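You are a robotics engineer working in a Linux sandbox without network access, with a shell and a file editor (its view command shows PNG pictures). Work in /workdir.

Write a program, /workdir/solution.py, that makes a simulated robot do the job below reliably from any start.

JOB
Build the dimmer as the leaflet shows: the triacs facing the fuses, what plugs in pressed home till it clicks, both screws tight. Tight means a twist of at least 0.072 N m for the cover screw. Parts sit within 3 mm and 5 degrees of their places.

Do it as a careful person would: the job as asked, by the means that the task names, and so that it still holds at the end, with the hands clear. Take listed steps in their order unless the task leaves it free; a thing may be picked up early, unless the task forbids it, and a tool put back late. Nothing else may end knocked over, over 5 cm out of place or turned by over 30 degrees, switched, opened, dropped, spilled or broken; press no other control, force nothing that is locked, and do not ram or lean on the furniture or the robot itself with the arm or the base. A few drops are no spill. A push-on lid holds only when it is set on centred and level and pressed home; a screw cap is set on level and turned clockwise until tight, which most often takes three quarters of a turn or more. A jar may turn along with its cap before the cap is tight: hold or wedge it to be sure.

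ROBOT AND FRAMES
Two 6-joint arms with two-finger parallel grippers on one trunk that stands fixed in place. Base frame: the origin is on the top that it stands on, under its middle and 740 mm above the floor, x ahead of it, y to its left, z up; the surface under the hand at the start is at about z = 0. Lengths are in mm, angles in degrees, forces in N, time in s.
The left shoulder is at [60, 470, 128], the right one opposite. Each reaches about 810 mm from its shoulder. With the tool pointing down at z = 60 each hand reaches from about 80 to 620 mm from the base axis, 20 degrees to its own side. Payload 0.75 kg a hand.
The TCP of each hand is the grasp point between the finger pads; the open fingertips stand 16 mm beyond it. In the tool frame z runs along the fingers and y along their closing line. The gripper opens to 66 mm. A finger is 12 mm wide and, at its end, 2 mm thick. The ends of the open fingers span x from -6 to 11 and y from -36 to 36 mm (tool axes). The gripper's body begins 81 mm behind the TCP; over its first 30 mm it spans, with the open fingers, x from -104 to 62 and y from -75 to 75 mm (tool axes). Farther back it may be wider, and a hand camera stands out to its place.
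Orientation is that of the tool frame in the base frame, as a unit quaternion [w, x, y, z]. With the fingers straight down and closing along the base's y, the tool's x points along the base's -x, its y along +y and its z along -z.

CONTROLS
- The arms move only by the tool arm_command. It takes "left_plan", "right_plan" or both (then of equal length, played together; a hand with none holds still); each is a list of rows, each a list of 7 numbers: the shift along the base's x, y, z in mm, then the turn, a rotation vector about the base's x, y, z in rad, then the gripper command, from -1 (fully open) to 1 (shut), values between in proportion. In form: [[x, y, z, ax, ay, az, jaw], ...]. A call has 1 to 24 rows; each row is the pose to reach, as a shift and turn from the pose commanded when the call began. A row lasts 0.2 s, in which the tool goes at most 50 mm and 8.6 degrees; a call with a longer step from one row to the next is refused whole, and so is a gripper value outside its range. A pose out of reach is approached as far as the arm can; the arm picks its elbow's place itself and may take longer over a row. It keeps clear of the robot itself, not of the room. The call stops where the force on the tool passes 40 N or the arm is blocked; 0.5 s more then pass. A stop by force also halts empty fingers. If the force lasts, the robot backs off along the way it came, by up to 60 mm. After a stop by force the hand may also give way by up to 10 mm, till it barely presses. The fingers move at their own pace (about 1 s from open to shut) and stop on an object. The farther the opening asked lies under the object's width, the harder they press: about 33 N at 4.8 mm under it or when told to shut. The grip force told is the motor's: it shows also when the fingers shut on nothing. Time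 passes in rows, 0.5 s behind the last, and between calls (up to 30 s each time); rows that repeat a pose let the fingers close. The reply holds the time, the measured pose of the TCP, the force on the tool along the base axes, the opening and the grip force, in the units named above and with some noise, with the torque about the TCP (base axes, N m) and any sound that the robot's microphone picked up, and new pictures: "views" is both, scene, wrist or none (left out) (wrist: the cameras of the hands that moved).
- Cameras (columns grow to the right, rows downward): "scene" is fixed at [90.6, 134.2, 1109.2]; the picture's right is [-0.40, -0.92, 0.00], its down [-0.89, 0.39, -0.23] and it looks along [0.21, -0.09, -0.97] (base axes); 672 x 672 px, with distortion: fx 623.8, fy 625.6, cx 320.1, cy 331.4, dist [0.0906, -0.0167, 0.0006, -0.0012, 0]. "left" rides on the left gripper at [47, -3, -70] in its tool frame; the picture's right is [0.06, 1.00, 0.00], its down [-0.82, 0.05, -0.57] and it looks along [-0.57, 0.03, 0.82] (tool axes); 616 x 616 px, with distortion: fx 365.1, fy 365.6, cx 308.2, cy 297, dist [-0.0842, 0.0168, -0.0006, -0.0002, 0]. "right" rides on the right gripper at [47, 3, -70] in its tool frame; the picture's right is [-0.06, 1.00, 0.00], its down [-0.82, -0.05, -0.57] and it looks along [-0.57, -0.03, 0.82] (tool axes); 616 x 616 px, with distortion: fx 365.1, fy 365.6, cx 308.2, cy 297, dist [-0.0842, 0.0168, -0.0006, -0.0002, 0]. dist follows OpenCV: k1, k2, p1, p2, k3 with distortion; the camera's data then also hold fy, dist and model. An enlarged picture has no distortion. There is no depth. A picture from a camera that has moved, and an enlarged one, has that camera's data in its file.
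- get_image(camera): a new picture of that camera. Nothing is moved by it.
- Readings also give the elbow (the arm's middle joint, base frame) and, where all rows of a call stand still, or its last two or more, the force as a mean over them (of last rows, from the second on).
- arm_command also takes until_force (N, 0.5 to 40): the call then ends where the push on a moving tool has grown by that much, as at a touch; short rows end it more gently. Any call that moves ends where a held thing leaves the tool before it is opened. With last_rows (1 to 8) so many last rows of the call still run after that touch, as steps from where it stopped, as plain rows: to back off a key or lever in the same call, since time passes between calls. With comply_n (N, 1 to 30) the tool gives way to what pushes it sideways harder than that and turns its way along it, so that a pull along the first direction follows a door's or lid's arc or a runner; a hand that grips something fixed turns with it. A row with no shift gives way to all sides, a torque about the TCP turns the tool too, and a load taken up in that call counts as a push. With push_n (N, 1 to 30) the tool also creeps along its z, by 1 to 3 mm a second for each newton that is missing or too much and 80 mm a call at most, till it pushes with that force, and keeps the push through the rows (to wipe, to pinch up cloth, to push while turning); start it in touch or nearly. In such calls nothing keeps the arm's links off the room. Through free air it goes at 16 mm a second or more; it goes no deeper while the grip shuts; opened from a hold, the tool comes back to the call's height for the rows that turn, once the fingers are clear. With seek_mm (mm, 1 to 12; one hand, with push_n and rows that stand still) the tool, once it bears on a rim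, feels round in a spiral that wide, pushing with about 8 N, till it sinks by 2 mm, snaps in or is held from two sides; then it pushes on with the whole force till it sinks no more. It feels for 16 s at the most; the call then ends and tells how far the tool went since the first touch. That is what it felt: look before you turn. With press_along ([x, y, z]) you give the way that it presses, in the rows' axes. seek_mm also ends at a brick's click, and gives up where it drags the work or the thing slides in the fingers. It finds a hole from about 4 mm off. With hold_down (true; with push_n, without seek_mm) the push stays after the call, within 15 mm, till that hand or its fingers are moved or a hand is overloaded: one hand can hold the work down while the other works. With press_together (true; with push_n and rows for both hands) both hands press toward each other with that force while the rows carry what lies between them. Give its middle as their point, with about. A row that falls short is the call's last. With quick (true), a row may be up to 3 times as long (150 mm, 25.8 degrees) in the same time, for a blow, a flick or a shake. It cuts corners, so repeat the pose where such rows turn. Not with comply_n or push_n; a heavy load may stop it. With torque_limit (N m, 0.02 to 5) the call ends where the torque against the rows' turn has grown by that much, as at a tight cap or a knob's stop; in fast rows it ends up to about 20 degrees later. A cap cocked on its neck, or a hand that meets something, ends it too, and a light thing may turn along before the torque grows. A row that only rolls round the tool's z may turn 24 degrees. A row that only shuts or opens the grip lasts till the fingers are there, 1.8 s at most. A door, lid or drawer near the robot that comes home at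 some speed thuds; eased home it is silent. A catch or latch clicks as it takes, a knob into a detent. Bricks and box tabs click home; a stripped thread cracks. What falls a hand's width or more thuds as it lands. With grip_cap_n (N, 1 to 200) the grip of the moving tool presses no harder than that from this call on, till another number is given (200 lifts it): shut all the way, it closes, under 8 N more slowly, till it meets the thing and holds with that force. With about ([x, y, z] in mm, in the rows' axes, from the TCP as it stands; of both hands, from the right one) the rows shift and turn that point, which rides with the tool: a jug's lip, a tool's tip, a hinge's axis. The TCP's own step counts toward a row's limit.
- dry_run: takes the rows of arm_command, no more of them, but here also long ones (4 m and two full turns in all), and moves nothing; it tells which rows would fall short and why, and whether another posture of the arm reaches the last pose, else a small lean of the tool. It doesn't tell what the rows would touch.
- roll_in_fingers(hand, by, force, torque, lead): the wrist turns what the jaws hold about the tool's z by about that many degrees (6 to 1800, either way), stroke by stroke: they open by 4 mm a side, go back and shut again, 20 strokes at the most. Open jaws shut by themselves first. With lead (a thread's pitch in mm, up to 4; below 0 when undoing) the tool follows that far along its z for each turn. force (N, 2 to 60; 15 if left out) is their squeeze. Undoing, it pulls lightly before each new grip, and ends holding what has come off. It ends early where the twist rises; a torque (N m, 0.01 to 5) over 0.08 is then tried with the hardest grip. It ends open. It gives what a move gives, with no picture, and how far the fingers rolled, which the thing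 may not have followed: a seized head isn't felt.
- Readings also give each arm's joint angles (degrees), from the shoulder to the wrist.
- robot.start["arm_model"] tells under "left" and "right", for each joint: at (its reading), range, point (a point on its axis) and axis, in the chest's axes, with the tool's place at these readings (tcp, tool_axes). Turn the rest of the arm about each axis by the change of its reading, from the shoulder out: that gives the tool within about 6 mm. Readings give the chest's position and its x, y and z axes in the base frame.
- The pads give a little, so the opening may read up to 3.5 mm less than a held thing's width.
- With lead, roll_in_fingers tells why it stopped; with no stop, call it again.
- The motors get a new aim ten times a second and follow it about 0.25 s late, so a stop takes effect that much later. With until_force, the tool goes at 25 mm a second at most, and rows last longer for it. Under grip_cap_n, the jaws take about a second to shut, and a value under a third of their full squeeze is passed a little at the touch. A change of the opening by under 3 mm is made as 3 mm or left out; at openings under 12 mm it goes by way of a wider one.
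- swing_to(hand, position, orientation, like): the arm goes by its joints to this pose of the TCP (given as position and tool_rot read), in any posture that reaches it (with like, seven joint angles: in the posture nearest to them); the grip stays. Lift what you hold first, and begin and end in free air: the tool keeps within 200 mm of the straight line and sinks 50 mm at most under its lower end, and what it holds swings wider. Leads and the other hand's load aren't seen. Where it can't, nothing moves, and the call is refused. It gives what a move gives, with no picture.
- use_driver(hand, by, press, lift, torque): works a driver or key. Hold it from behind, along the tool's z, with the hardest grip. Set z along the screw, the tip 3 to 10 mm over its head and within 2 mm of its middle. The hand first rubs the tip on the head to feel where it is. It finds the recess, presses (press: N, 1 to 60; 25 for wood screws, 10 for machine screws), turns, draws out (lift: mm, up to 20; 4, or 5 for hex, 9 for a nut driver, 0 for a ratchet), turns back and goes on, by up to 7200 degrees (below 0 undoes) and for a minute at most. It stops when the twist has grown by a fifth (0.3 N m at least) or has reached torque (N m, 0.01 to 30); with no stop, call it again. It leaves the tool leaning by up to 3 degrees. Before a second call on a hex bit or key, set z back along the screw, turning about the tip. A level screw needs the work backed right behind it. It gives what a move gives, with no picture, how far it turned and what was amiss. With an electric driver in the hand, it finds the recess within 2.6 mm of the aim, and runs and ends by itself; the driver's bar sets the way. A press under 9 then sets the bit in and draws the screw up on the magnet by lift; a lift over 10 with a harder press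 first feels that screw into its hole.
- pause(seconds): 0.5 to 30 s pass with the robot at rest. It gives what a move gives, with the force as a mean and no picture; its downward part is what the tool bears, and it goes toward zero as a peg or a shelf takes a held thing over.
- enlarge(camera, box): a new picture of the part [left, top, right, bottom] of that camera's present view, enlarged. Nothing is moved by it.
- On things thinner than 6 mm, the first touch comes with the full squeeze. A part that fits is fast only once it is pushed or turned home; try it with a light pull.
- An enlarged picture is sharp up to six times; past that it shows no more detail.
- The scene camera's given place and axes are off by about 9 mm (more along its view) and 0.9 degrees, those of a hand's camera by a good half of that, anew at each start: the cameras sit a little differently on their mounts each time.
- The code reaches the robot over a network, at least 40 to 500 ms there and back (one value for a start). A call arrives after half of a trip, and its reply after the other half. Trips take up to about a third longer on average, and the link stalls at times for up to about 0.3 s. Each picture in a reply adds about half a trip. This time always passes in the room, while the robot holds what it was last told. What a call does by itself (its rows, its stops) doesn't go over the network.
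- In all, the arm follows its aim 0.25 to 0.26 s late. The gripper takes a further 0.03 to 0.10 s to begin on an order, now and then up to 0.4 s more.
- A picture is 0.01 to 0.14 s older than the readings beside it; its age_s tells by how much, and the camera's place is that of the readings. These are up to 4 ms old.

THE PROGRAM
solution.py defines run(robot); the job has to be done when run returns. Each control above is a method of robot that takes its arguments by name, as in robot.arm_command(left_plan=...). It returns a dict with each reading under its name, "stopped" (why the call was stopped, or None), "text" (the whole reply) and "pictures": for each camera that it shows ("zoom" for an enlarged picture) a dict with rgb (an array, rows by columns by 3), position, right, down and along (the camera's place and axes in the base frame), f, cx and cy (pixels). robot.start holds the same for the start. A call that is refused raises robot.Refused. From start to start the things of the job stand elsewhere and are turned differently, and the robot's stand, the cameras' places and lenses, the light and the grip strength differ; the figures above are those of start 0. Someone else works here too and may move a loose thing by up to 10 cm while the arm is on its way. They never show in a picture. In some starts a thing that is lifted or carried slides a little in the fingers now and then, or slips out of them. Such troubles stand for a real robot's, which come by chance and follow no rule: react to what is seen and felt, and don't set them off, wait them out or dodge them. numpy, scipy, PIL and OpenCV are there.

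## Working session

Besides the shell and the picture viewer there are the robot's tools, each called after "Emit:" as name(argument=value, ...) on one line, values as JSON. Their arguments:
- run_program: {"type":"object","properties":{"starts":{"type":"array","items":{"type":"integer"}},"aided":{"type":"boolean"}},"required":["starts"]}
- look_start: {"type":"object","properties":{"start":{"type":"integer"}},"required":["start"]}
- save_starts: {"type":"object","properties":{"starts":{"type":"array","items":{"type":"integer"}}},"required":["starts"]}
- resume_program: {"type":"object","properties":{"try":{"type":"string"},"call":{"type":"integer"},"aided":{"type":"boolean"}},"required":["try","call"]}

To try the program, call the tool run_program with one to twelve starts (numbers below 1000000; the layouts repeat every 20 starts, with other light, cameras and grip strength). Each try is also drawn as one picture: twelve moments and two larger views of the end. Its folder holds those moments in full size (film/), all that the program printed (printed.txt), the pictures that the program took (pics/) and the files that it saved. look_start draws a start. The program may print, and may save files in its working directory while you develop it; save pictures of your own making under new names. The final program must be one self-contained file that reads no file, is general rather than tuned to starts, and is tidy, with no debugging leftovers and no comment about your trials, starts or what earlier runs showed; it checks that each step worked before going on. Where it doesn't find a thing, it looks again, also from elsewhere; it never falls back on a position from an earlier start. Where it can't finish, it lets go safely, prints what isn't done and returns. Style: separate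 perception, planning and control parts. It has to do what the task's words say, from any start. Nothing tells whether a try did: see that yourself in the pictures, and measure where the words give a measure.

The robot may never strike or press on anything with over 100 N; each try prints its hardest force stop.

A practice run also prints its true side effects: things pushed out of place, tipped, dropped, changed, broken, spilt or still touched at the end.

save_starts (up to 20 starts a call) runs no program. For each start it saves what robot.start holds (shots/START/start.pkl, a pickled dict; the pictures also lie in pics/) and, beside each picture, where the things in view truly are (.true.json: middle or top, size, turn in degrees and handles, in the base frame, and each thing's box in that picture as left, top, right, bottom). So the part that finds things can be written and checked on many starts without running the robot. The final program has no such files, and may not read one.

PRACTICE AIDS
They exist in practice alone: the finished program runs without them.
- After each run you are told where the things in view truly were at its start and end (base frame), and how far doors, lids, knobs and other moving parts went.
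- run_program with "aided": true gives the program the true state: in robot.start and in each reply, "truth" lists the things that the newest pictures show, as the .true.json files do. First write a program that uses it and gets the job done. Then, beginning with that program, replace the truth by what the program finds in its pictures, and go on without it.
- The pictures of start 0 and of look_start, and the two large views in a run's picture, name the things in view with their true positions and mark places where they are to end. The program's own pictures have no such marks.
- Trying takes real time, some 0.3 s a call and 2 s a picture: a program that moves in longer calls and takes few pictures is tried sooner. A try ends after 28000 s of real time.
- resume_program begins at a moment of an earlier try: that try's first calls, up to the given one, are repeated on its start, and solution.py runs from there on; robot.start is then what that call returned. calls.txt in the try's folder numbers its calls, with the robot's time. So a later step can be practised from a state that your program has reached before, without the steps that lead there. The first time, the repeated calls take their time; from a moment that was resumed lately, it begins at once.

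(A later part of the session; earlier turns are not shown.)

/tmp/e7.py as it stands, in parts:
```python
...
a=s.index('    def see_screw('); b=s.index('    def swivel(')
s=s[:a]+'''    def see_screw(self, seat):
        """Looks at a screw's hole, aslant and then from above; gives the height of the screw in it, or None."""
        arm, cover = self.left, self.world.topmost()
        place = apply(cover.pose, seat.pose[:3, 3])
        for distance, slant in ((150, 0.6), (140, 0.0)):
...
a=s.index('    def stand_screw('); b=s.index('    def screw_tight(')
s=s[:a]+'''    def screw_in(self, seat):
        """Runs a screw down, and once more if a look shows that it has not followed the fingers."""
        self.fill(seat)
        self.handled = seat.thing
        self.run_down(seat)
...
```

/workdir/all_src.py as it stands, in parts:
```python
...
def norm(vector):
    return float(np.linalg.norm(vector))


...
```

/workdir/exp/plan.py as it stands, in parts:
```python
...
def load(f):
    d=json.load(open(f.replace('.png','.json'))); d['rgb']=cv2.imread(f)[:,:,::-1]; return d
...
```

Emit:
run_program(starts=[401,402,405,407,408,409,411,412,413,414,416,419])

```text
start 401: the program ran to its end; ended at 2542 s after 1104 calls; force stops 0; side effects: none; picture: runs/062_start401/film.png
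truly, at the start (base frame, mm): dimmer board middle [496.0, -35.0, 31.0], turned -100.0 degrees; ring choke middle [362.0, 445.0, 7.0], turned 19.0 degrees; ring choke middle [200.0, 325.0, 7.0], turned -94.0 degrees; dimmer cover middle [471.0, 458.0, 41.0], turned -93.0 degrees; cartridge fuse middle [195.0, 506.0, 11.0], turned -90.0 degrees; triac module middle [195.0, 418.0, 9.0], turned -17.0 degrees; yellow capacitor middle [293.0, -78.0, 6.0], turned -26.0 degrees; terminal block middle [273.0, 24.0, 7.0], turned 66.0 degrees; black knob middle [192.0, 196.0, 9.0], turned -23.0 degrees; cover screw middle [383.0, 74.0, 3.0], turned 28.0 degrees; cartridge fuse middle [239.0, 506.0, 11.0], turned -90.0 degrees; triac module middle [192.0, 266.0, 9.0], turned -40.0 degrees; yellow capacitor middle [68.0, -76.0, 6.0], turned 10.0 degrees; terminal block middle [226.0, 100.0, 7.0], turned -112.0 degrees; black knob middle [373.0, -8.0, 9.0], turned -11.0 degrees; cover screw middle [467.0, 306.0, 3.0], turned 156.0 degrees
truly, at the end (base frame, mm): dimmer board middle [372.0, 216.0, 47.0], turned -89.0 degrees; dimmer cover middle [372.0, 215.0, 48.0], turned -89.0 degrees; terminal block middle [284.0, 261.0, 19.0], turned -89.0 degrees; black knob middle [321.0, 262.0, 73.0], turned -120.0 degrees; cover screw middle [370.0, 295.0, 57.0], turned 113.0 degrees; terminal block middle [286.0, 167.0, 19.0], turned -89.0 degrees; black knob middle [323.0, 168.0, 73.0], turned 17.0 degrees; cover screw middle [373.0, 135.0, 57.0], turned 95.0 degrees; triac test rig middle [375.0, -500.0, 30.0], turned -90.0 degrees; fuse rest middle [249.0, 513.0, 5.0], turned -90.0 degrees; green plug middle [280.0, -343.0, 6.0], turned -90.0 degrees; green lead middle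 [378.0, -324.0, 3.0]; green plug middle [280.0, -305.0, 6.0], turned -90.0 degrees; blue plug middle [280.0, -266.0, 6.0], turned -90.0 degrees; blue lead middle [378.0, -247.0, 3.0]; blue plug middle [280.0, -228.0, 6.0], turned -90.0 degrees
Could not fit the cover yet: stopped in row 10 (left hand): the held thing left the tool; the commanded pose is now the measured one.
Could not fit the screw yet: the screw does not go in.
Could not fit the screw yet: the screw does not go in.
Could not fit the screw yet: the screw is not where it was.
The dimmer is built.

start 402: the program ran to its end; ended at 2045 s after 932 calls; force stops 1, the hardest at 42 N; side effects: none; picture: runs/062_start402/film.png
truly, at the start (base frame, mm): dimmer board middle [476.0, -68.0, 31.0], turned -104.0 degrees; ring choke middle [373.0, 377.0, 7.0], turned -168.0 degrees; ring choke middle [389.0, 462.0, 7.0], turned 20.0 degrees; dimmer cover middle [495.0, 397.0, 41.0], turned -90.0 degrees; cartridge fuse middle [190.0, 463.0, 11.0], turned -125.0 degrees; triac module middle [157.0, 138.0, 9.0], turned 73.0 degrees; yellow capacitor middle [176.0, 43.0, 6.0], turned -86.0 degrees; terminal block middle [226.0, 154.0, 7.0], turned -49.0 degrees; black knob middle [338.0, -20.0, 9.0], turned 170.0 degrees; cover screw middle [301.0, -10.0, 3.0], turned 30.0 degrees; cartridge fuse middle [226.0, 438.0, 11.0], turned -125.0 degrees; triac module middle [240.0, 26.0, 9.0], turned -113.0 degrees; yellow capacitor middle [196.0, 221.0, 6.0], turned 4.0 degrees; terminal block middle [224.0, 94.0, 7.0], turned 31.0 degrees; black knob middle [151.0, -96.0, 9.0], turned 164.0 degrees; cover screw middle [369.0, 303.0, 3.0], turned -147.0 degrees
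truly, at the end (base frame, mm): dimmer board middle [370.0, 165.0, 47.0], turned -90.0 degrees; dimmer cover middle [370.0, 165.0, 48.0], turned -90.0 degrees; terminal block middle [283.0, 212.0, 19.0], turned -90.0 degrees; black knob middle [320.0, 212.0, 73.0], turned -60.0 degrees; cover screw middle [370.0, 85.0, 57.0], turned 174.0 degrees; terminal block middle [283.0, 118.0, 19.0], turned -90.0 degrees; black knob middle [321.0, 118.0, 73.0], turned -66.0 degrees; cover screw middle [370.0, 245.0, 57.0], turned 129.0 degrees; triac test rig middle [375.0, -550.0, 30.0], turned -90.0 degrees; green plug middle [280.0, -393.0, 6.0], turned -90.0 degrees; fuse rest middle [237.0, 448.0, 5.0], turned -125.0 degrees; green lead middle [378.0, -374.0, 3.0]; green plug middle [280.0, -355.0, 6.0], turned -90.0 degrees; red thumb nut middle [403.0, 680.0, 51.0], turned -90.0 degrees; blue plug middle [280.0, -316.0, 6.0], turned -90.0 degrees; blue lead middle [378.0, -297.0, 3.0]
Could not fit the capacitor yet: stopped in row 9 (left hand): the force on the tool passed its limit at 42 N (the readings are from after the stop); the commanded pose is now the measured one.
Could not fit the capacitor yet: the capacitor is not in the hand as it should be.
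Could not fit the screw yet: the fingers missed the screw.
Could not tighten the screw yet: the screwdriver is not where it was.
The dimmer is built.

start 405: the program ran to its end; ended at 2199 s after 964 calls; force stops 0; side effects: none; picture: runs/062_start405/film.png
truly, at the start (base frame, mm): dimmer board middle [489.0, -50.0, 31.0], turned -89.0 degrees; ring choke middle [132.0, 279.0, 7.0], turned -9.0 degrees; ring choke middle [328.0, 466.0, 7.0], turned 137.0 degrees; dimmer cover middle [501.0, 437.0, 41.0], turned -89.0 degrees; cartridge fuse middle [317.0, 534.0, 11.0], turned -86.0 degrees; triac module middle [301.0, 363.0, 9.0], turned 68.0 degrees; yellow capacitor middle [349.0, 60.0, 6.0], turned -6.0 degrees; terminal block middle [225.0, 221.0, 7.0], turned 123.0 degrees; black knob middle [269.0, 78.0, 9.0], turned 175.0 degrees; cover screw middle [491.0, 124.0, 3.0], turned -99.0 degrees; cartridge fuse middle [361.0, 537.0, 11.0], turned -86.0 degrees; triac module middle [232.0, 382.0, 9.0], turned 103.0 degrees; yellow capacitor middle [193.0, 155.0, 6.0], turned 45.0 degrees; terminal block middle [331.0, -106.0, 7.0], turned -35.0 degrees; black knob middle [104.0, 39.0, 9.0], turned -165.0 degrees; cover screw middle [392.0, -10.0, 3.0], turned 30.0 degrees
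truly, at the end (base frame, mm): dimmer cover middle [369.0, 216.0, 48.0], turned -89.0 degrees; terminal block middle [282.0, 168.0, 19.0], turned -89.0 degrees; black knob middle [318.0, 263.0, 73.0], turned 123.0 degrees; cover screw middle [370.0, 136.0, 57.0], turned -174.0 degrees; terminal block middle [281.0, 262.0, 19.0], turned -89.0 degrees; black knob middle [320.0, 169.0, 73.0], turned -83.0 degrees; cover screw middle [368.0, 296.0, 57.0], turned 145.0 degrees; triac test rig middle [375.0, -500.0, 30.0], turned -90.0 degrees; fuse rest middle [339.0, 535.0, 5.0], turned -86.0 degrees; green plug middle [280.0, -343.0, 6.0], turned -90.0 degrees; green lead middle [378.0, -324.0, 3.0]; green plug middle [280.0, -305.0, 6.0], turned -90.0 degrees; red thumb nut middle [403.0, 730.0, 51.0], turned -90.0 degrees; blue plug middle [280.0, -266.0, 6.0], turned -90.0 degrees; blue lead middle [378.0, -247.0, 3.0]; scrap tray middle [235.0, 695.0, 11.0], turned -90.0 degrees
Could not fit the cover yet: stopped in row 1 (left hand): the held thing left the tool; the commanded pose is now the measured one.
Could not fit the screw yet: the screw does not go in.
Could not run the screw down yet: stopped in row 14 (left hand): the held thing left the tool; the commanded pose is now the measured one.
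The dimmer is built.

start 407: the program ran to its end; ended at 1903 s after 837 calls; force stops 0; side effects: none; picture: runs/062_start407/film.png
truly, at the start (base frame, mm): dimmer board middle [378.0, -62.0, 31.0], turned 141.0 degrees; ring choke middle [267.0, 353.0, 7.0], turned 79.0 degrees; ring choke middle [317.0, 314.0, 7.0], turned 57.0 degrees; dimmer cover middle [447.0, 412.0, 41.0], turned -93.0 degrees; cartridge fuse middle [250.0, 417.0, 11.0], turned -53.0 degrees; triac module middle [89.0, 309.0, 9.0], turned -45.0 degrees; yellow capacitor middle [175.0, 108.0, 6.0], turned -98.0 degrees; terminal block middle [125.0, 111.0, 7.0], turned -137.0 degrees; black knob middle [146.0, 176.0, 9.0], turned 110.0 degrees; cover screw middle [195.0, 160.0, 3.0], turned 63.0 degrees; cartridge fuse middle [285.0, 444.0, 11.0], turned -53.0 degrees; triac module middle [438.0, 270.0, 9.0], turned -90.0 degrees; yellow capacitor middle [256.0, 301.0, 6.0], turned 102.0 degrees; terminal block middle [134.0, 63.0, 7.0], turned 17.0 degrees; black knob middle [153.0, -35.0, 9.0], turned -179.0 degrees; cover screw middle [438.0, 84.0, 3.0], turned 99.0 degrees
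truly, at the end (base frame, mm): dimmer cover middle [320.0, 165.0, 48.0], turned -90.0 degrees; terminal block middle [233.0, 118.0, 19.0], turned -90.0 degrees; black knob middle [270.0, 118.0, 73.0], turned 42.0 degrees; cover screw middle [320.0, 85.0, 57.0], turned 162.0 degrees; terminal block middle [232.0, 212.0, 19.0], turned -90.0 degrees; black knob middle [270.0, 212.0, 73.0], turned 19.0 degrees; cover screw middle [319.0, 245.0, 57.0], turned 71.0 degrees; triac test rig middle [325.0, -550.0, 30.0], turned -90.0 degrees; fuse rest middle [268.0, 431.0, 5.0], turned -53.0 degrees; green lead middle [328.0, -374.0, 3.0]; green plug middle [230.0, -393.0, 6.0], turned -90.0 degrees; green plug middle [230.0, -355.0, 6.0], turned -90.0 degrees; red thumb nut middle [353.0, 680.0, 51.0], turned -90.0 degrees; blue lead middle [328.0, -297.0, 3.0]; blue plug middle [230.0, -316.0, 6.0], turned -90.0 degrees; blue plug middle [230.0, -278.0, 6.0], turned -90.0 degrees
The dimmer is built.

start 408: the program ran to its end; ended at 2218 s after 1129 calls; force stops 1, the hardest at 40 N; side effects: none; picture: runs/062_start408/film.png
truly, at the start (base frame, mm): dimmer board middle [490.0, -33.0, 31.0], turned -80.0 degrees; ring choke middle [293.0, 419.0, 7.0], turned -27.0 degrees; ring choke middle [243.0, 347.0, 7.0], turned -150.0 degrees; dimmer cover middle [495.0, 462.0, 41.0], turned -97.0 degrees; cartridge fuse middle [299.0, 494.0, 11.0], turned -77.0 degrees; triac module middle [128.0, 274.0, 9.0], turned -95.0 degrees; yellow capacitor middle [273.0, 0.0, 6.0], turned -44.0 degrees; terminal block middle [306.0, -60.0, 7.0], turned -141.0 degrees; black knob middle [379.0, -74.0, 9.0], turned 20.0 degrees; cover screw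 middle [182.0, 263.0, 3.0], turned -161.0 degrees; cartridge fuse middle [341.0, 504.0, 11.0], turned -77.0 degrees; triac module middle [193.0, 213.0, 9.0], turned -141.0 degrees; yellow capacitor middle [376.0, 33.0, 6.0], turned 74.0 degrees; terminal block middle [160.0, 140.0, 7.0], turned 160.0 degrees; black knob middle [206.0, 31.0, 9.0], turned 111.0 degrees; cover screw middle [248.0, 114.0, 3.0], turned 53.0 degrees
truly, at the end (base frame, mm): dimmer board middle [363.0, 221.0, 47.0], turned -90.0 degrees; dimmer cover middle [363.0, 220.0, 48.0], turned -90.0 degrees; terminal block middle [276.0, 173.0, 19.0], turned -90.0 degrees; black knob middle [379.0, -74.0, 9.0], turned 20.0 degrees; cover screw middle [363.0, 140.0, 57.0], turned 111.0 degrees; terminal block middle [276.0, 267.0, 19.0], turned -89.0 degrees; black knob middle [206.0, 31.0, 9.0], turned 111.0 degrees; cover screw middle [363.0, 300.0, 57.0], turned 110.0 degrees; triac test rig middle [375.0, -500.0, 30.0], turned -90.0 degrees; fuse rest middle [319.0, 498.0, 5.0], turned -77.0 degrees; cross screwdriver middle [239.0, 386.0, 10.0], turned 25.0 degrees; green plug middle [280.0, -343.0, 6.0], turned -90.0 degrees; green lead middle [378.0, -324.0, 3.0]; green plug middle [280.0, -305.0, 6.0], turned -90.0 degrees; blue plug middle [280.0, -266.0, 6.0], turned -90.0 degrees; red thumb nut middle [403.0, 730.0, 51.0], turned -90.0 degrees
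Could not fit the capacitor yet: stopped in row 3 (left hand): the force on the tool passed its limit at 40 N (the readings are from after the stop); the commanded pose is now the measured one.
Could not fit the terminal block yet: the terminal block has slid too far in the fingers to be pressed in.
Could not fit the screw yet: the screw does not go in.
Could not tighten the screw yet: stopped in row 6 (left hand): the held thing left the tool; the commanded pose is now the measured one.
Could not tighten the screw yet: no way to take the screwdriver.
Could not tighten the screw yet: no way to take the screwdriver.
Could not tighten the screw yet: no way to take the screwdriver.
Could not tighten the screw yet: no way to take the screwdriver.
Could not tighten the screw yet: no way to take the screwdriver.
Could not tighten the screw yet: no way to take the screwdriver.
Could not tighten the screw yet: no way to take the screwdriver.
Could not tighten the screw yet: no way to take the screwdriver.
Could not tighten the screw yet: no way to take the screwdriver.
Could not tighten the screw yet: no way to take the screwdriver.
Could not tighten the screw yet: no way to take the screwdriver.
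Not done: tighten the screw, tighten the screw, put the screwdriver back, fit the knob, fit the knob.

start 409: the program ran to its end; ended at 2122 s after 857 calls; force stops 0; side effects: none; picture: runs/062_start409/film.png
truly, at the start (base frame, mm): dimmer board middle [465.0, -19.0, 31.0], turned -70.0 degrees; ring choke middle [202.0, 412.0, 7.0], turned 0.0 degrees; ring choke middle [199.0, 180.0, 7.0], turned -111.0 degrees; dimmer cover middle [487.0, 443.0, 41.0], turned -93.0 degrees; cartridge fuse middle [182.0, 503.0, 11.0], turned -70.0 degrees; triac module middle [169.0, 247.0, 9.0], turned 111.0 degrees; yellow capacitor middle [480.0, 145.0, 6.0], turned -84.0 degrees; terminal block middle [321.0, 42.0, 7.0], turned -45.0 degrees; black knob middle [154.0, 66.0, 9.0], turned 138.0 degrees; cover screw middle [251.0, 387.0, 3.0], turned 180.0 degrees; cartridge fuse middle [224.0, 518.0, 11.0], turned -70.0 degrees; triac module middle [353.0, 499.0, 9.0], turned -154.0 degrees; yellow capacitor middle [217.0, 81.0, 6.0], turned 134.0 degrees; terminal block middle [138.0, -25.0, 7.0], turned 139.0 degrees; black knob middle [228.0, -36.0, 9.0], turned -50.0 degrees; cover screw middle [504.0, 303.0, 3.0], turned 36.0 degrees
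truly, at the end (base frame, mm): dimmer board middle [370.0, 216.0, 47.0], turned -90.0 degrees; dimmer cover middle [370.0, 215.0, 48.0], turned -90.0 degrees; terminal block middle [283.0, 168.0, 19.0], turned -90.0 degrees; black knob middle [320.0, 169.0, 73.0], turned -159.0 degrees; cover screw middle [370.0, 135.0, 57.0], turned 176.0 degrees; terminal block middle [283.0, 262.0, 19.0], turned -90.0 degrees; black knob middle [320.0, 263.0, 73.0], turned -128.0 degrees; cover screw middle [370.0, 295.0, 57.0], turned 131.0 degrees; triac test rig middle [375.0, -500.0, 30.0], turned -90.0 degrees; fuse rest middle [235.0, 521.0, 5.0], turned -69.0 degrees; green plug middle [280.0, -343.0, 6.0], turned -90.0 degrees; green lead middle [378.0, -324.0, 3.0]; green plug middle [280.0, -305.0, 6.0], turned -90.0 degrees; blue plug middle [280.0, -266.0, 6.0], turned -90.0 degrees; blue lead middle [378.0, -247.0, 3.0]; blue plug middle [280.0, -228.0, 6.0], turned -90.0 degrees
Could not fit the choke yet: the choke does not sit right.
The dimmer is built.

start 411: the program ran to its end; ended at 2091 s after 1077 calls; force stops 0; side effects: none; picture: runs/062_start411/film.png
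truly, at the start (base frame, mm): dimmer board middle [456.0, -66.0, 31.0], turned -86.0 degrees; ring choke middle [334.0, 398.0, 7.0], turned 122.0 degrees; ring choke middle [53.0, 346.0, 7.0], turned -24.0 degrees; dimmer cover middle [445.0, 397.0, 41.0], turned -90.0 degrees; cartridge fuse middle [244.0, 484.0, 11.0], turned -99.0 degrees; triac module middle [148.0, 14.0, 9.0], turned 94.0 degrees; yellow capacitor middle [265.0, 13.0, 6.0], turned -45.0 degrees; terminal block middle [220.0, -17.0, 7.0], turned -108.0 degrees; black knob middle [254.0, -95.0, 9.0], turned -49.0 degrees; cover screw middle [311.0, -25.0, 3.0], turned -175.0 degrees; cartridge fuse middle [288.0, 478.0, 11.0], turned -99.0 degrees; triac module middle [236.0, 334.0, 9.0], turned 65.0 degrees; yellow capacitor middle [115.0, 148.0, 6.0], turned 135.0 degrees; terminal block middle [174.0, 130.0, 7.0], turned -173.0 degrees; black knob middle [37.0, -106.0, 9.0], turned 138.0 degrees; cover screw middle [437.0, 56.0, 3.0], turned -144.0 degrees
truly, at the end (base frame, mm): dimmer board middle [320.0, 166.0, 47.0], turned -90.0 degrees; dimmer cover middle [319.0, 166.0, 48.0], turned -90.0 degrees; terminal block middle [233.0, 118.0, 19.0], turned -90.0 degrees; black knob middle [270.0, 213.0, 73.0], turned -79.0 degrees; cover screw middle [320.0, 86.0, 57.0], turned 102.0 degrees; terminal block middle [233.0, 212.0, 19.0], turned -90.0 degrees; black knob middle [269.0, 119.0, 73.0], turned 65.0 degrees; cover screw middle [320.0, 246.0, 57.0], turned 65.0 degrees; triac test rig middle [325.0, -550.0, 30.0], turned -90.0 degrees; fuse rest middle [266.0, 481.0, 5.0], turned -98.0 degrees; green lead middle [328.0, -374.0, 3.0]; green plug middle [230.0, -393.0, 6.0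], turned -90.0 degrees; red thumb nut middle [353.0, 680.0, 51.0], turned -90.0 degrees; green plug middle [230.0, -355.0, 6.0], turned -90.0 degrees; blue lead middle [328.0, -297.0, 3.0]; blue plug middle [230.0, -316.0, 6.0], turned -90.0 degrees
Could not fit the choke yet: the choke is not where it was.
Could not fit the screw yet: the screw does not go in.
Could not fit the knob yet: the knob has slid too far in the fingers to be pressed in.
Could not fit the knob yet: there is no way to take the knob.
The dimmer is built.

start 412: the program ran to its end; ended at 2226 s after 1155 calls; force stops 0; side effects: none; picture: runs/062_start412/film.png
truly, at the start (base frame, mm): dimmer board middle [436.0, 6.0, 31.0], turned -11.0 degrees; ring choke middle [372.0, 397.0, 7.0], turned -148.0 degrees; ring choke middle [192.0, 232.0, 7.0], turned 120.0 degrees; dimmer cover middle [491.0, 453.0, 41.0], turned -88.0 degrees; cartridge fuse middle [173.0, 454.0, 11.0], turned -79.0 degrees; triac module middle [136.0, 194.0, 9.0], turned -61.0 degrees; yellow capacitor middle [136.0, 72.0, 6.0], turned -8.0 degrees; terminal block middle [84.0, 94.0, 7.0], turned -27.0 degrees; black knob middle [179.0, -129.0, 9.0], turned 118.0 degrees; cover screw middle [287.0, 382.0, 3.0], turned -169.0 degrees; cartridge fuse middle [217.0, 463.0, 11.0], turned -79.0 degrees; triac module middle [196.0, 298.0, 9.0], turned -180.0 degrees; yellow capacitor middle [229.0, 98.0, 6.0], turned 151.0 degrees; terminal block middle [243.0, 47.0, 7.0], turned -79.0 degrees; black knob middle [305.0, 56.0, 9.0], turned 168.0 degrees; cover screw middle [487.0, 128.0, 3.0], turned 33.0 degrees
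truly, at the end (base frame, mm): dimmer cover middle [370.0, 215.0, 48.0], turned -90.0 degrees; terminal block middle [282.0, 262.0, 19.0], turned -90.0 degrees; black knob middle [320.0, 168.0, 73.0], turned 150.0 degrees; cover screw middle [370.0, 136.0, 57.0], turned 95.0 degrees; terminal block middle [283.0, 168.0, 19.0], turned -90.0 degrees; black knob middle [320.0, 262.0, 73.0], turned -91.0 degrees; cover screw middle [369.0, 296.0, 57.0], turned 107.0 degrees; triac test rig middle [375.0, -500.0, 30.0], turned -90.0 degrees; fuse rest middle [226.0, 456.0, 5.0], turned -76.0 degrees; green plug middle [280.0, -343.0, 6.0], turned -90.0 degrees; green lead middle [378.0, -324.0, 3.0]; green plug middle [280.0, -305.0, 6.0], turned -90.0 degrees; blue plug middle [280.0, -266.0, 6.0], turned -90.0 degrees; red thumb nut middle [403.0, 730.0, 51.0], turned -90.0 degrees; blue lead middle [378.0, -247.0, 3.0]; dimmer chassis middle [355.0, 215.0, 29.0], turned -90.0 degrees
Could not fit the fuse yet: the fingers missed the fuse.
Could not fit the relay yet: the relay is not where it was.
Could not fit the screw yet: the screw does not go in.
The dimmer is built.

start 413: the program ran to its end; ended at 1898 s after 852 calls; force stops 0; side effects: none; picture: runs/062_start413/film.png
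truly, at the start (base frame, mm): dimmer board middle [490.0, -3.0, 31.0], turned -98.0 degrees; ring choke middle [232.0, 60.0, 7.0], turned -173.0 degrees; ring choke middle [259.0, 407.0, 7.0], turned -12.0 degrees; dimmer cover middle [495.0, 460.0, 41.0], turned -90.0 degrees; cartridge fuse middle [270.0, 502.0, 11.0], turned -125.0 degrees; triac module middle [332.0, 558.0, 9.0], turned 89.0 degrees; yellow capacitor middle [88.0, -29.0, 6.0], turned -129.0 degrees; terminal block middle [270.0, -37.0, 7.0], turned -86.0 degrees; black knob middle [323.0, 24.0, 9.0], turned 138.0 degrees; cover screw middle [237.0, 111.0, 3.0], turned 158.0 degrees; cartridge fuse middle [306.0, 477.0, 11.0], turned -125.0 degrees; triac module middle [388.0, 428.0, 9.0], turned 180.0 degrees; yellow capacitor middle [474.0, 130.0, 6.0], turned 172.0 degrees; terminal block middle [299.0, -88.0, 7.0], turned 173.0 degrees; black knob middle [78.0, 122.0, 9.0], turned 105.0 degrees; cover screw middle [235.0, 368.0, 3.0], turned 133.0 degrees
truly, at the end (base frame, mm): dimmer cover middle [369.0, 216.0, 48.0], turned -90.0 degrees; terminal block middle [281.0, 263.0, 19.0], turned -90.0 degrees; black knob middle [319.0, 169.0, 73.0], turned 70.0 degrees; cover screw middle [368.0, 296.0, 57.0], turned 131.0 degrees; terminal block middle [282.0, 169.0, 19.0], turned -90.0 degrees; black knob middle [319.0, 263.0, 73.0], turned 100.0 degrees; cover screw middle [369.0, 136.0, 57.0], turned 163.0 degrees; triac test rig middle [375.0, -500.0, 30.0], turned -90.0 degrees; fuse rest middle [287.0, 490.0, 5.0], turned -125.0 degrees; green plug middle [280.0, -343.0, 6.0], turned -90.0 degrees; green lead middle [378.0, -324.0, 3.0]; green plug middle [280.0, -305.0, 6.0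], turned -90.0 degrees; blue plug middle [280.0, -266.0, 6.0], turned -90.0 degrees; blue lead middle [378.0, -247.0, 3.0]; red thumb nut middle [403.0, 730.0, 51.0], turned -90.0 degrees; blue plug middle [280.0, -228.0, 6.0], turned -90.0 degrees
The dimmer is built.

start 414: the program ran to its end; ended at 2045 s after 916 calls; force stops 0; side effects: none; picture: runs/062_start414/film.png
truly, at the start (base frame, mm): dimmer board middle [468.0, -47.0, 31.0], turned -88.0 degrees; ring choke middle [219.0, 509.0, 7.0], turned -179.0 degrees; ring choke middle [98.0, 291.0, 7.0], turned -13.0 degrees; dimmer cover middle [449.0, 515.0, 41.0], turned 99.0 degrees; cartridge fuse middle [238.0, 423.0, 11.0], turned -68.0 degrees; triac module middle [482.0, 365.0, 9.0], turned -15.0 degrees; yellow capacitor middle [234.0, -118.0, 6.0], turned -1.0 degrees; terminal block middle [94.0, -4.0, 7.0], turned -118.0 degrees; black knob middle [251.0, 5.0, 9.0], turned -174.0 degrees; cover screw middle [424.0, 368.0, 3.0], turned 82.0 degrees; cartridge fuse middle [279.0, 440.0, 11.0], turned -68.0 degrees; triac module middle [155.0, 213.0, 9.0], turned 44.0 degrees; yellow capacitor middle [183.0, 13.0, 6.0], turned -149.0 degrees; terminal block middle [207.0, 288.0, 7.0], turned -128.0 degrees; black knob middle [104.0, 102.0, 9.0], turned -118.0 degrees; cover screw middle [484.0, 91.0, 3.0], turned 31.0 degrees
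truly, at the end (base frame, mm): dimmer board middle [370.0, 215.0, 47.0], turned -90.0 degrees; dimmer cover middle [370.0, 215.0, 48.0], turned -90.0 degrees; terminal block middle [283.0, 262.0, 19.0], turned -90.0 degrees; black knob middle [320.0, 262.0, 73.0], turned -127.0 degrees; cover screw middle [370.0, 135.0, 57.0], turned -170.0 degrees; terminal block middle [283.0, 168.0, 19.0], turned -90.0 degrees; black knob middle [320.0, 168.0, 73.0], turned -55.0 degrees; cover screw middle [370.0, 295.0, 57.0], turned -156.0 degrees; triac test rig middle [375.0, -500.0, 30.0], turned -90.0 degrees; fuse rest middle [259.0, 430.0, 5.0], turned -69.0 degrees; green plug middle [280.0, -343.0, 6.0], turned -90.0 degrees; green lead middle [378.0, -324.0, 3.0]; green plug middle [280.0, -305.0, 6.0], turned -90.0 degrees; blue plug middle [280.0, -266.0, 6.0], turned -90.0 degrees; red thumb nut middle [403.0, 730.0, 51.0], turned -90.0 degrees; blue lead middle [378.0, -247.0, 3.0]
Could not fit the board yet: stopped in row 5 (left hand): the held thing left the tool; the commanded pose is now the measured one.
Could not fit the terminal block yet: the terminal block has slid too far in the fingers to be pressed in.
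The dimmer is built.

start 416: the program ran to its end; ended at 2198 s after 970 calls; force stops 0; side effects: none; picture: runs/062_start416/film.png
truly, at the start (base frame, mm): dimmer board middle [443.0, -63.0, 31.0], turned -97.0 degrees; ring choke middle [67.0, 304.0, 7.0], turned 74.0 degrees; ring choke middle [422.0, 320.0, 7.0], turned -89.0 degrees; dimmer cover middle [426.0, 455.0, 41.0], turned 5.0 degrees; cartridge fuse middle [190.0, 446.0, 11.0], turned -74.0 degrees; triac module middle [238.0, 30.0, 9.0], turned 157.0 degrees; yellow capacitor middle [158.0, 217.0, 6.0], turned 174.0 degrees; terminal block middle [169.0, 102.0, 7.0], turned 116.0 degrees; black knob middle [247.0, -76.0, 9.0], turned 33.0 degrees; cover screw middle [224.0, 340.0, 3.0], turned 166.0 degrees; cartridge fuse middle [232.0, 458.0, 11.0], turned -74.0 degrees; triac module middle [180.0, 385.0, 9.0], turned 86.0 degrees; yellow capacitor middle [167.0, 320.0, 6.0], turned 127.0 degrees; terminal block middle [165.0, -118.0, 7.0], turned 32.0 degrees; black knob middle [325.0, -8.0, 9.0], turned -171.0 degrees; cover screw middle [375.0, 319.0, 3.0], turned -50.0 degrees
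truly, at the end (base frame, mm): dimmer board middle [320.0, 165.0, 47.0], turned -90.0 degrees; dimmer cover middle [320.0, 165.0, 48.0], turned -90.0 degrees; terminal block middle [233.0, 118.0, 19.0], turned -90.0 degrees; black knob middle [270.0, 212.0, 73.0], turned -168.0 degrees; cover screw middle [320.0, 245.0, 57.0], turned -172.0 degrees; terminal block middle [233.0, 212.0, 19.0], turned 90.0 degrees; black knob middle [270.0, 118.0, 73.0], turned 131.0 degrees; cover screw middle [320.0, 85.0, 57.0], turned -168.0 degrees; triac test rig middle [325.0, -550.0, 30.0], turned -90.0 degrees; fuse rest middle [245.0, 446.0, 5.0], turned -74.0 degrees; green lead middle [328.0, -374.0, 3.0]; green plug middle [230.0, -393.0, 6.0], turned -90.0 degrees; green plug middle [230.0, -355.0, 6.0], turned -90.0 degrees; blue lead middle [328.0, -297.0, 3.0]; blue plug middle [230.0, -316.0, 6.0], turned -90.0 degrees; blue plug middle [230.0, -278.0, 6.0], turned -90.0 degrees
Could not fit the choke yet: the choke is not where it was.
Could not fit the screw yet: the screw does not go in.
The dimmer is built.

start 419: the program ran to its end; ended at 2119 s after 936 calls; force stops 0; side effects: none; picture: runs/062_start419/film.png
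truly, at the start (base frame, mm): dimmer board middle [438.0, -37.0, 31.0], turned -178.0 degrees; ring choke middle [312.0, 415.0, 7.0], turned -162.0 degrees; ring choke middle [218.0, 319.0, 7.0], turned -12.0 degrees; dimmer cover middle [445.0, 397.0, 41.0], turned -90.0 degrees; cartridge fuse middle [283.0, 472.0, 11.0], turned -64.0 degrees; triac module middle [89.0, 335.0, 9.0], turned -62.0 degrees; yellow capacitor middle [169.0, 125.0, 6.0], turned 131.0 degrees; terminal block middle [158.0, 297.0, 7.0], turned 71.0 degrees; black knob middle [120.0, -84.0, 9.0], turned 3.0 degrees; cover screw middle [220.0, -25.0, 3.0], turned -155.0 degrees; cartridge fuse middle [323.0, 491.0, 11.0], turned -64.0 degrees; triac module middle [334.0, 344.0, 9.0], turned 179.0 degrees; yellow capacitor middle [300.0, -127.0, 6.0], turned -79.0 degrees; terminal block middle [139.0, 241.0, 7.0], turned -12.0 degrees; black knob middle [230.0, 21.0, 9.0], turned 41.0 degrees; cover screw middle [296.0, -16.0, 3.0], turned 98.0 degrees
truly, at the end (base frame, mm): dimmer cover middle [320.0, 165.0, 48.0], turned -90.0 degrees; terminal block middle [233.0, 212.0, 19.0], turned -90.0 degrees; black knob middle [269.0, 212.0, 73.0], turned -142.0 degrees; cover screw middle [320.0, 85.0, 57.0], turned 158.0 degrees; terminal block middle [233.0, 118.0, 19.0], turned -90.0 degrees; black knob middle [270.0, 118.0, 73.0], turned -168.0 degrees; cover screw middle [320.0, 245.0, 57.0], turned 151.0 degrees; triac test rig middle [325.0, -550.0, 30.0], turned -90.0 degrees; fuse rest middle [301.0, 481.0, 5.0], turned -64.0 degrees; green lead middle [328.0, -374.0, 3.0]; green plug middle [230.0, -393.0, 6.0], turned -90.0 degrees; green plug middle [230.0, -355.0, 6.0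], turned -90.0 degrees; red thumb nut middle [353.0, 680.0, 51.0], turned -90.0 degrees; blue plug middle [230.0, -316.0, 6.0], turned -90.0 degrees; blue lead middle [328.0, -297.0, 3.0]; blue plug middle [230.0, -278.0, 6.0], turned -90.0 degrees
Could not fit the screw yet: the screw is not where it was.
Could not fit the screw yet: the screw does not go in.
The dimmer is built.
```

```bash
cd /workdir; grep -n -A3 "^TERMINAL\|^RELAY\|^TRIAC\|^CAPACITOR\|^DRIVER" src/c_models.py; sed -n 15,50p src/c_models.py; ls runs/062_start416 runs/062_start416/film; cat runs/062_start416/printed.txt
```

```text
149:CAPACITOR = Kind("capacitor", [plug(26, 11, 20, YELLOW)],
150-                 [(YELLOW, (0, 0, 0), 24)], [FACES[k] for k in (0, 2, 3, 5)], 2, twins=HALF_TURNS[:1],
151-                 pinch=(0, 0, 3), spans=(26, 11, 20))
152:RELAY = Kind("relay", [plug(28, 20, 28, ORANGE), box(16, 10, 13.9, 14.3, WHITE, solid=False)],
153-             [(ORANGE, (0, 0, 0), 31)], [FACES[k] for k in (0, 2, 3, 5)], 2, twins=map(rot_y, (90, 180, 270)),
154-             pinch=(0, 0, 4), spans=(28, 20, 28))
155:TRIAC = Kind("triac", triac_shape(), [(RED, (0, 0, -13), 20)], FACES, twins=HALF_TURNS[2:],
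156-             pinch=(0, 0, 4), spans=(26, 18, 34))
157:TERMINAL = Kind("terminal block", terminal_shape(),
158-                [(GREEN, (0, 0, 0), 27)], [FACES[k] for k in (0, 2, 3, 5)], 2, twins=HALF_TURNS[:1],
159-                pinch=(0, 0, 3.5), spans=(30, 14, 21))
160-SCREW = Kind("screw", screw_shape(), [(STEEL, (0, 0, -2), 9.5), (DULL_STEEL, (0, 0, -2), 9.5)],
--
165:DRIVER = Kind("screwdriver", driver_shape(), [(RUBBER, (0, 0, 56), 44)], [(0.997, 0, 0.076)], 0,
166-              pinch=(0, 0, 72), spans=(32, 32))
167-LARGE = (BOARD, COVER)
168-FLAT = (*LARGE, BASE, HOLDER, BLOCK)
169:DRIVER_TIP = np.array([0.0, 0.0, -102.0])
170-SCREW_TOP = np.array([0.0, 0.0, 4.0])
171-RECESS_DEPTH = 2.15
172-STANDING = 4.75  # how far a screw's head is off the cover before its thread has taken
SIDES = (-1, 1)


class Kind:
    """A sort of thing.

    keys: colours that give it away in a picture, each with the middle and the breadth of its patch.
    ups: the directions of its own frame that can point up when it rests, the usual one first.
    turns: how many turns about its z leave it looking the same (0: any); flips: whether it has no top end.
    twins: turns that leave its outline alike, so that only a close look tells them apart.
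    pinch: the point to take it by; spans: its width there along each own axis that the fingers may close along.
    """

    def __init__(self, name, solids, keys=(), ups=((0, 0, 1),), turns=1, flips=False, twins=(),
                 pinch=(0, 0, 0), spans=None):
        self.name, self.solids, self.keys, self.turns, self.flips = name, Shape(solids), keys, turns, flips
        self.pinch, self.spans = np.array(pinch, float), spans
        self.corners = np.vstack([solid.points for solid in solids])
        self.corners = self.corners[ConvexHull(self.corners).vertices]
        self.radius = np.linalg.norm(self.corners, axis=1).max()
        self.rests = [self.resting(rot_x(180) if up[2] == -1 else aligning(up, UP)) for up in ups]
        count = turns or 48
        self.symmetries = [rot_z(360 * k / count) @ rot_x(flip) for k in range(count) for flip in (0, 180)[:1 + flips]]
        self.twins = [np.eye(4), *twins]
        self.skin = np.vstack([solid.skin(max(3.0, self.radius / 16)) for solid in solids if solid.solid])

    def span(self, hold):
        """Its width between the fingers, given its pose in the hand."""
        return self.spans[np.abs(hold[1, :len(self.spans)]).argmax()]

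    def resting(self, pose, level=0.0):
        """The pose lowered or raised until the thing stands on the level."""
        return moved(pose, (level - apply(pose, self.corners)[:, 2].min()) * UP)


def base_shape():
runs/062_start416:
calls.txt
film
film.png
pics
printed.txt
solution.py

runs/062_start416/film:
00_0s.png
01_55s.png
02_121s.png
03_216s.png
04_340s.png
05_525s.png
06_759s.png
07_940s.png
08_1160s.png
09_1505s.png
10_1855s.png
11_2198s.png
Could not fit the choke yet: the choke is not where it was.
Could not fit the screw yet: the screw does not go in.
The dimmer is built.
```

View /workdir/runs/062_start416/film.png

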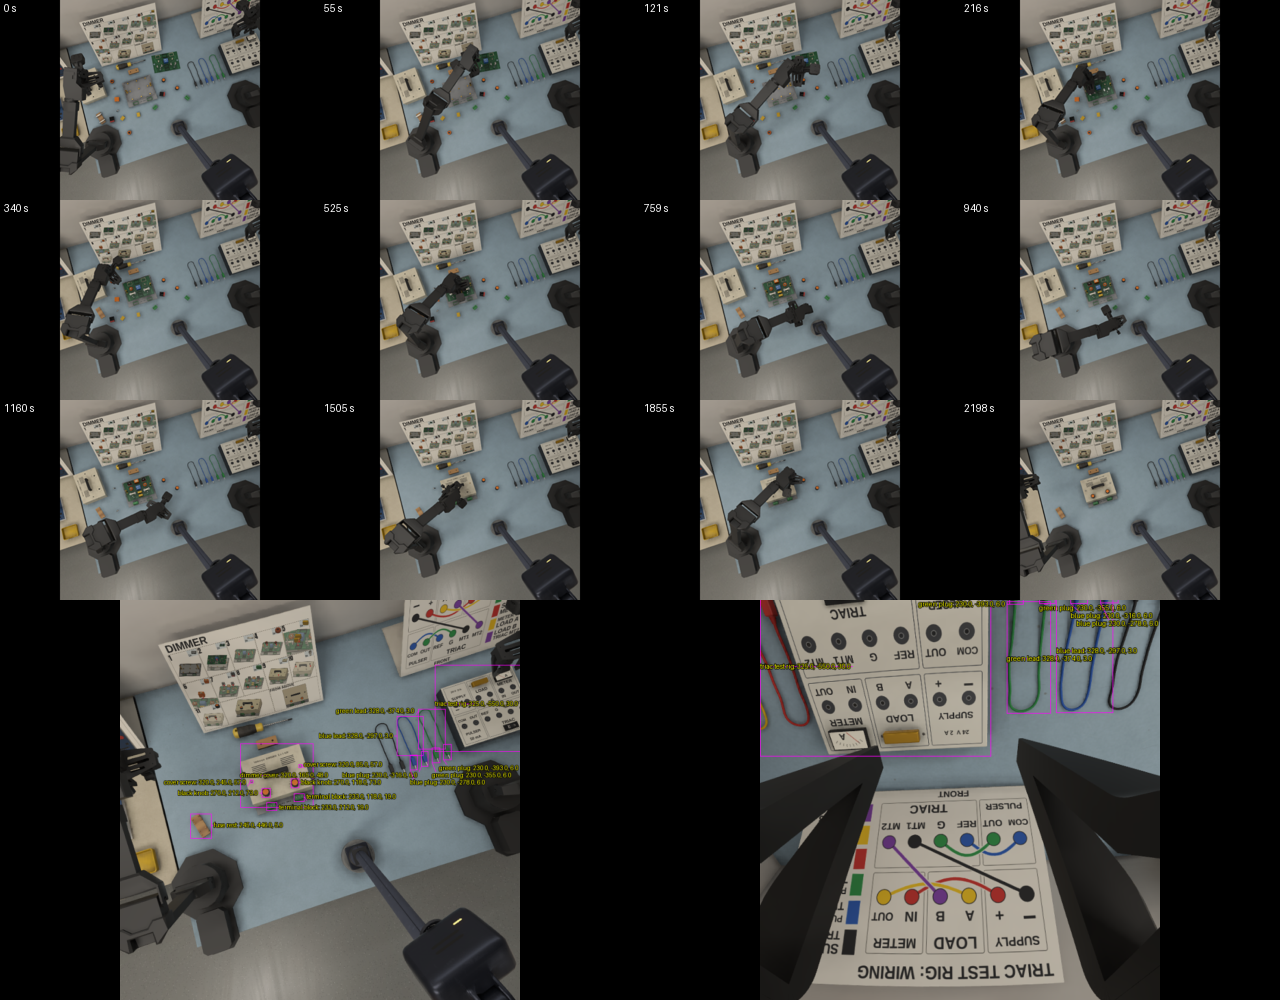

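View /workdir/runs/062_start408/film.png

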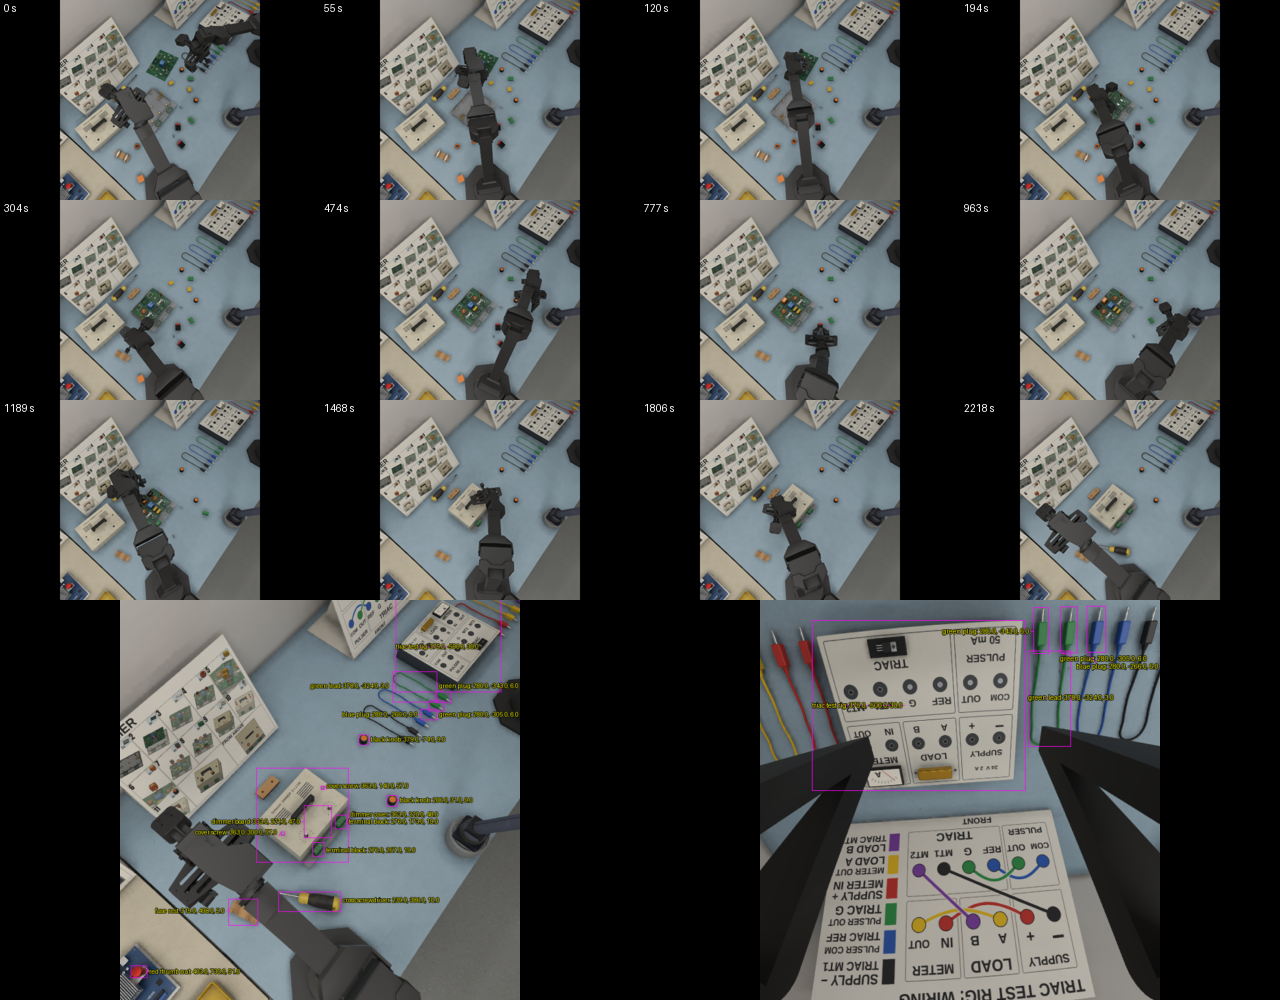

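```bash
cd /workdir && cat > exp/t_term.py <<'EOF'
import sys,glob,json,cv2,numpy as np
run=sys.argv[1]; pts=[np.array(eval(a),float) for a in sys.argv[2:]]
rows=[]
for p in pts:
    c=[]
    for f in sorted(glob.glob(f'/workdir/runs/{run}/pics/*_left.json'),key=lambda f:int(f.split('/')[-1].split('_')[0])):
        j=json.load(open(f)); n=int(f.split('/')[-1].split('_')[0])
        d=p-np.array(j['position']); z=d@np.array(j['along'])
        if z<40: continue
        u=j['cx']+j['f']*(d@np.array(j['right']))/z; v=j['cy']+j['f']*(d@np.array(j['down']))/z
        if 60<u<556 and 40<v<400 and np.linalg.norm(d)<330 and d[0]>25: c.append((n,f,u,v,z))
    c=c[-8:]
    ims=[]
    for n,f,u,v,z in c:
        im=cv2.imread(f[:-4]+'png'); r=int(365*32/z)
        im=cv2.resize(cv2.getRectSubPix(im,(2*r,2*r),(u,v)),(200,200),interpolation=cv2.INTER_CUBIC); cv2.putText(im,str(n),(4,16),0,0.5,(0,255,255),1); ims.append(im)
    rows.append(np.hstack(ims+[np.zeros((200,200,3),np.uint8)]*(8-len(ims))))
cv2.imwrite('/tmp/a.png',np.vstack(rows))
EOF
head -c 600 $(ls runs/062_start416/pics/*_left.json | tail -1); ./py exp/t_term.py 062_start416 "(233,212,19)" "(233,118,19)"
```

```text
{"position": [240.2, -109.1, 135.2], "right": [-0.9864, 0.1618, 0.0285], "down": [0.16, 0.9064, 0.391], "along": [0.0374, 0.3901, -0.92], "f": 365.1, "cx": 308.2, "cy": 297.0, "fy": 365.6, "dist": [-0.0842, 0.0168, -0.0006, -0.0002, 0], "model": "radial", "age_s": 0.036}
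```

View /tmp/a.png

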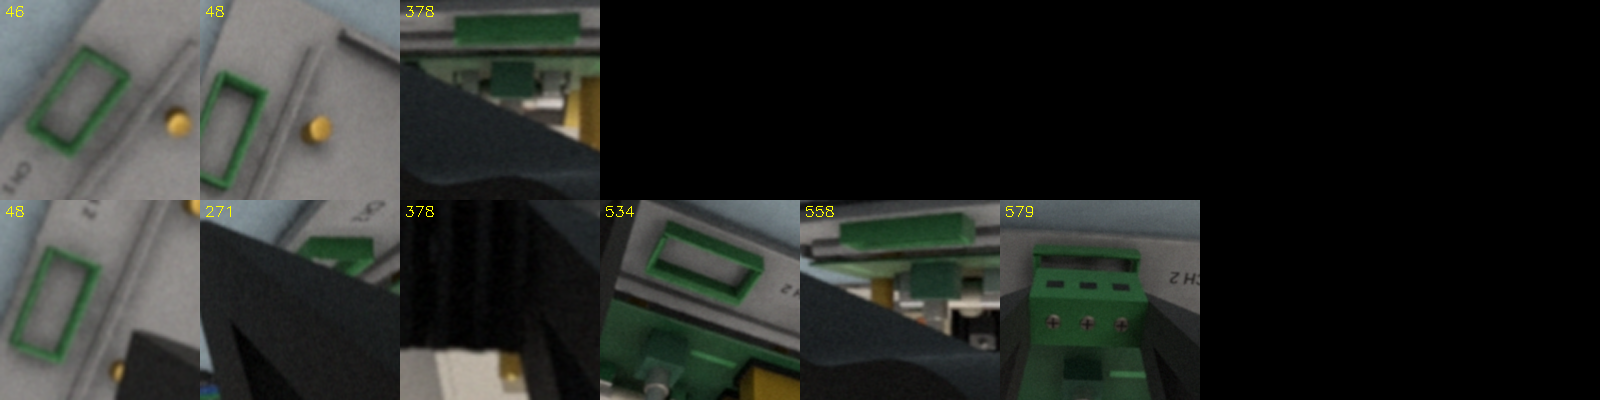

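```bash
cd /workdir && cat > exp/t_term2.py <<'EOF'
import sys,glob,json,cv2,numpy as np
run=sys.argv[1]; lo,hi=int(sys.argv[2]),int(sys.argv[3])
ims=[]
for f in sorted(glob.glob(f'/workdir/runs/{run}/pics/*.png'),key=lambda f:int(f.split('/')[-1].split('_')[0])):
    n=int(f.split('/')[-1].split('_')[0])
    if lo<=n<=hi:
        im=cv2.resize(cv2.imread(f),(320,320),interpolation=cv2.INTER_AREA); cv2.putText(im,f.split('/')[-1][:-4],(4,16),0,0.5,(0,255,255),1); ims.append(im)
ims=ims[:20]
while len(ims)%5: ims.append(np.zeros((320,320,3),np.uint8))
cv2.imwrite('/tmp/a.png',np.vstack([np.hstack(ims[i:i+5]) for i in range(0,len(ims),5)]))
EOF
./py exp/t_term2.py 062_start416 495 600
```

```text
(no output)
```

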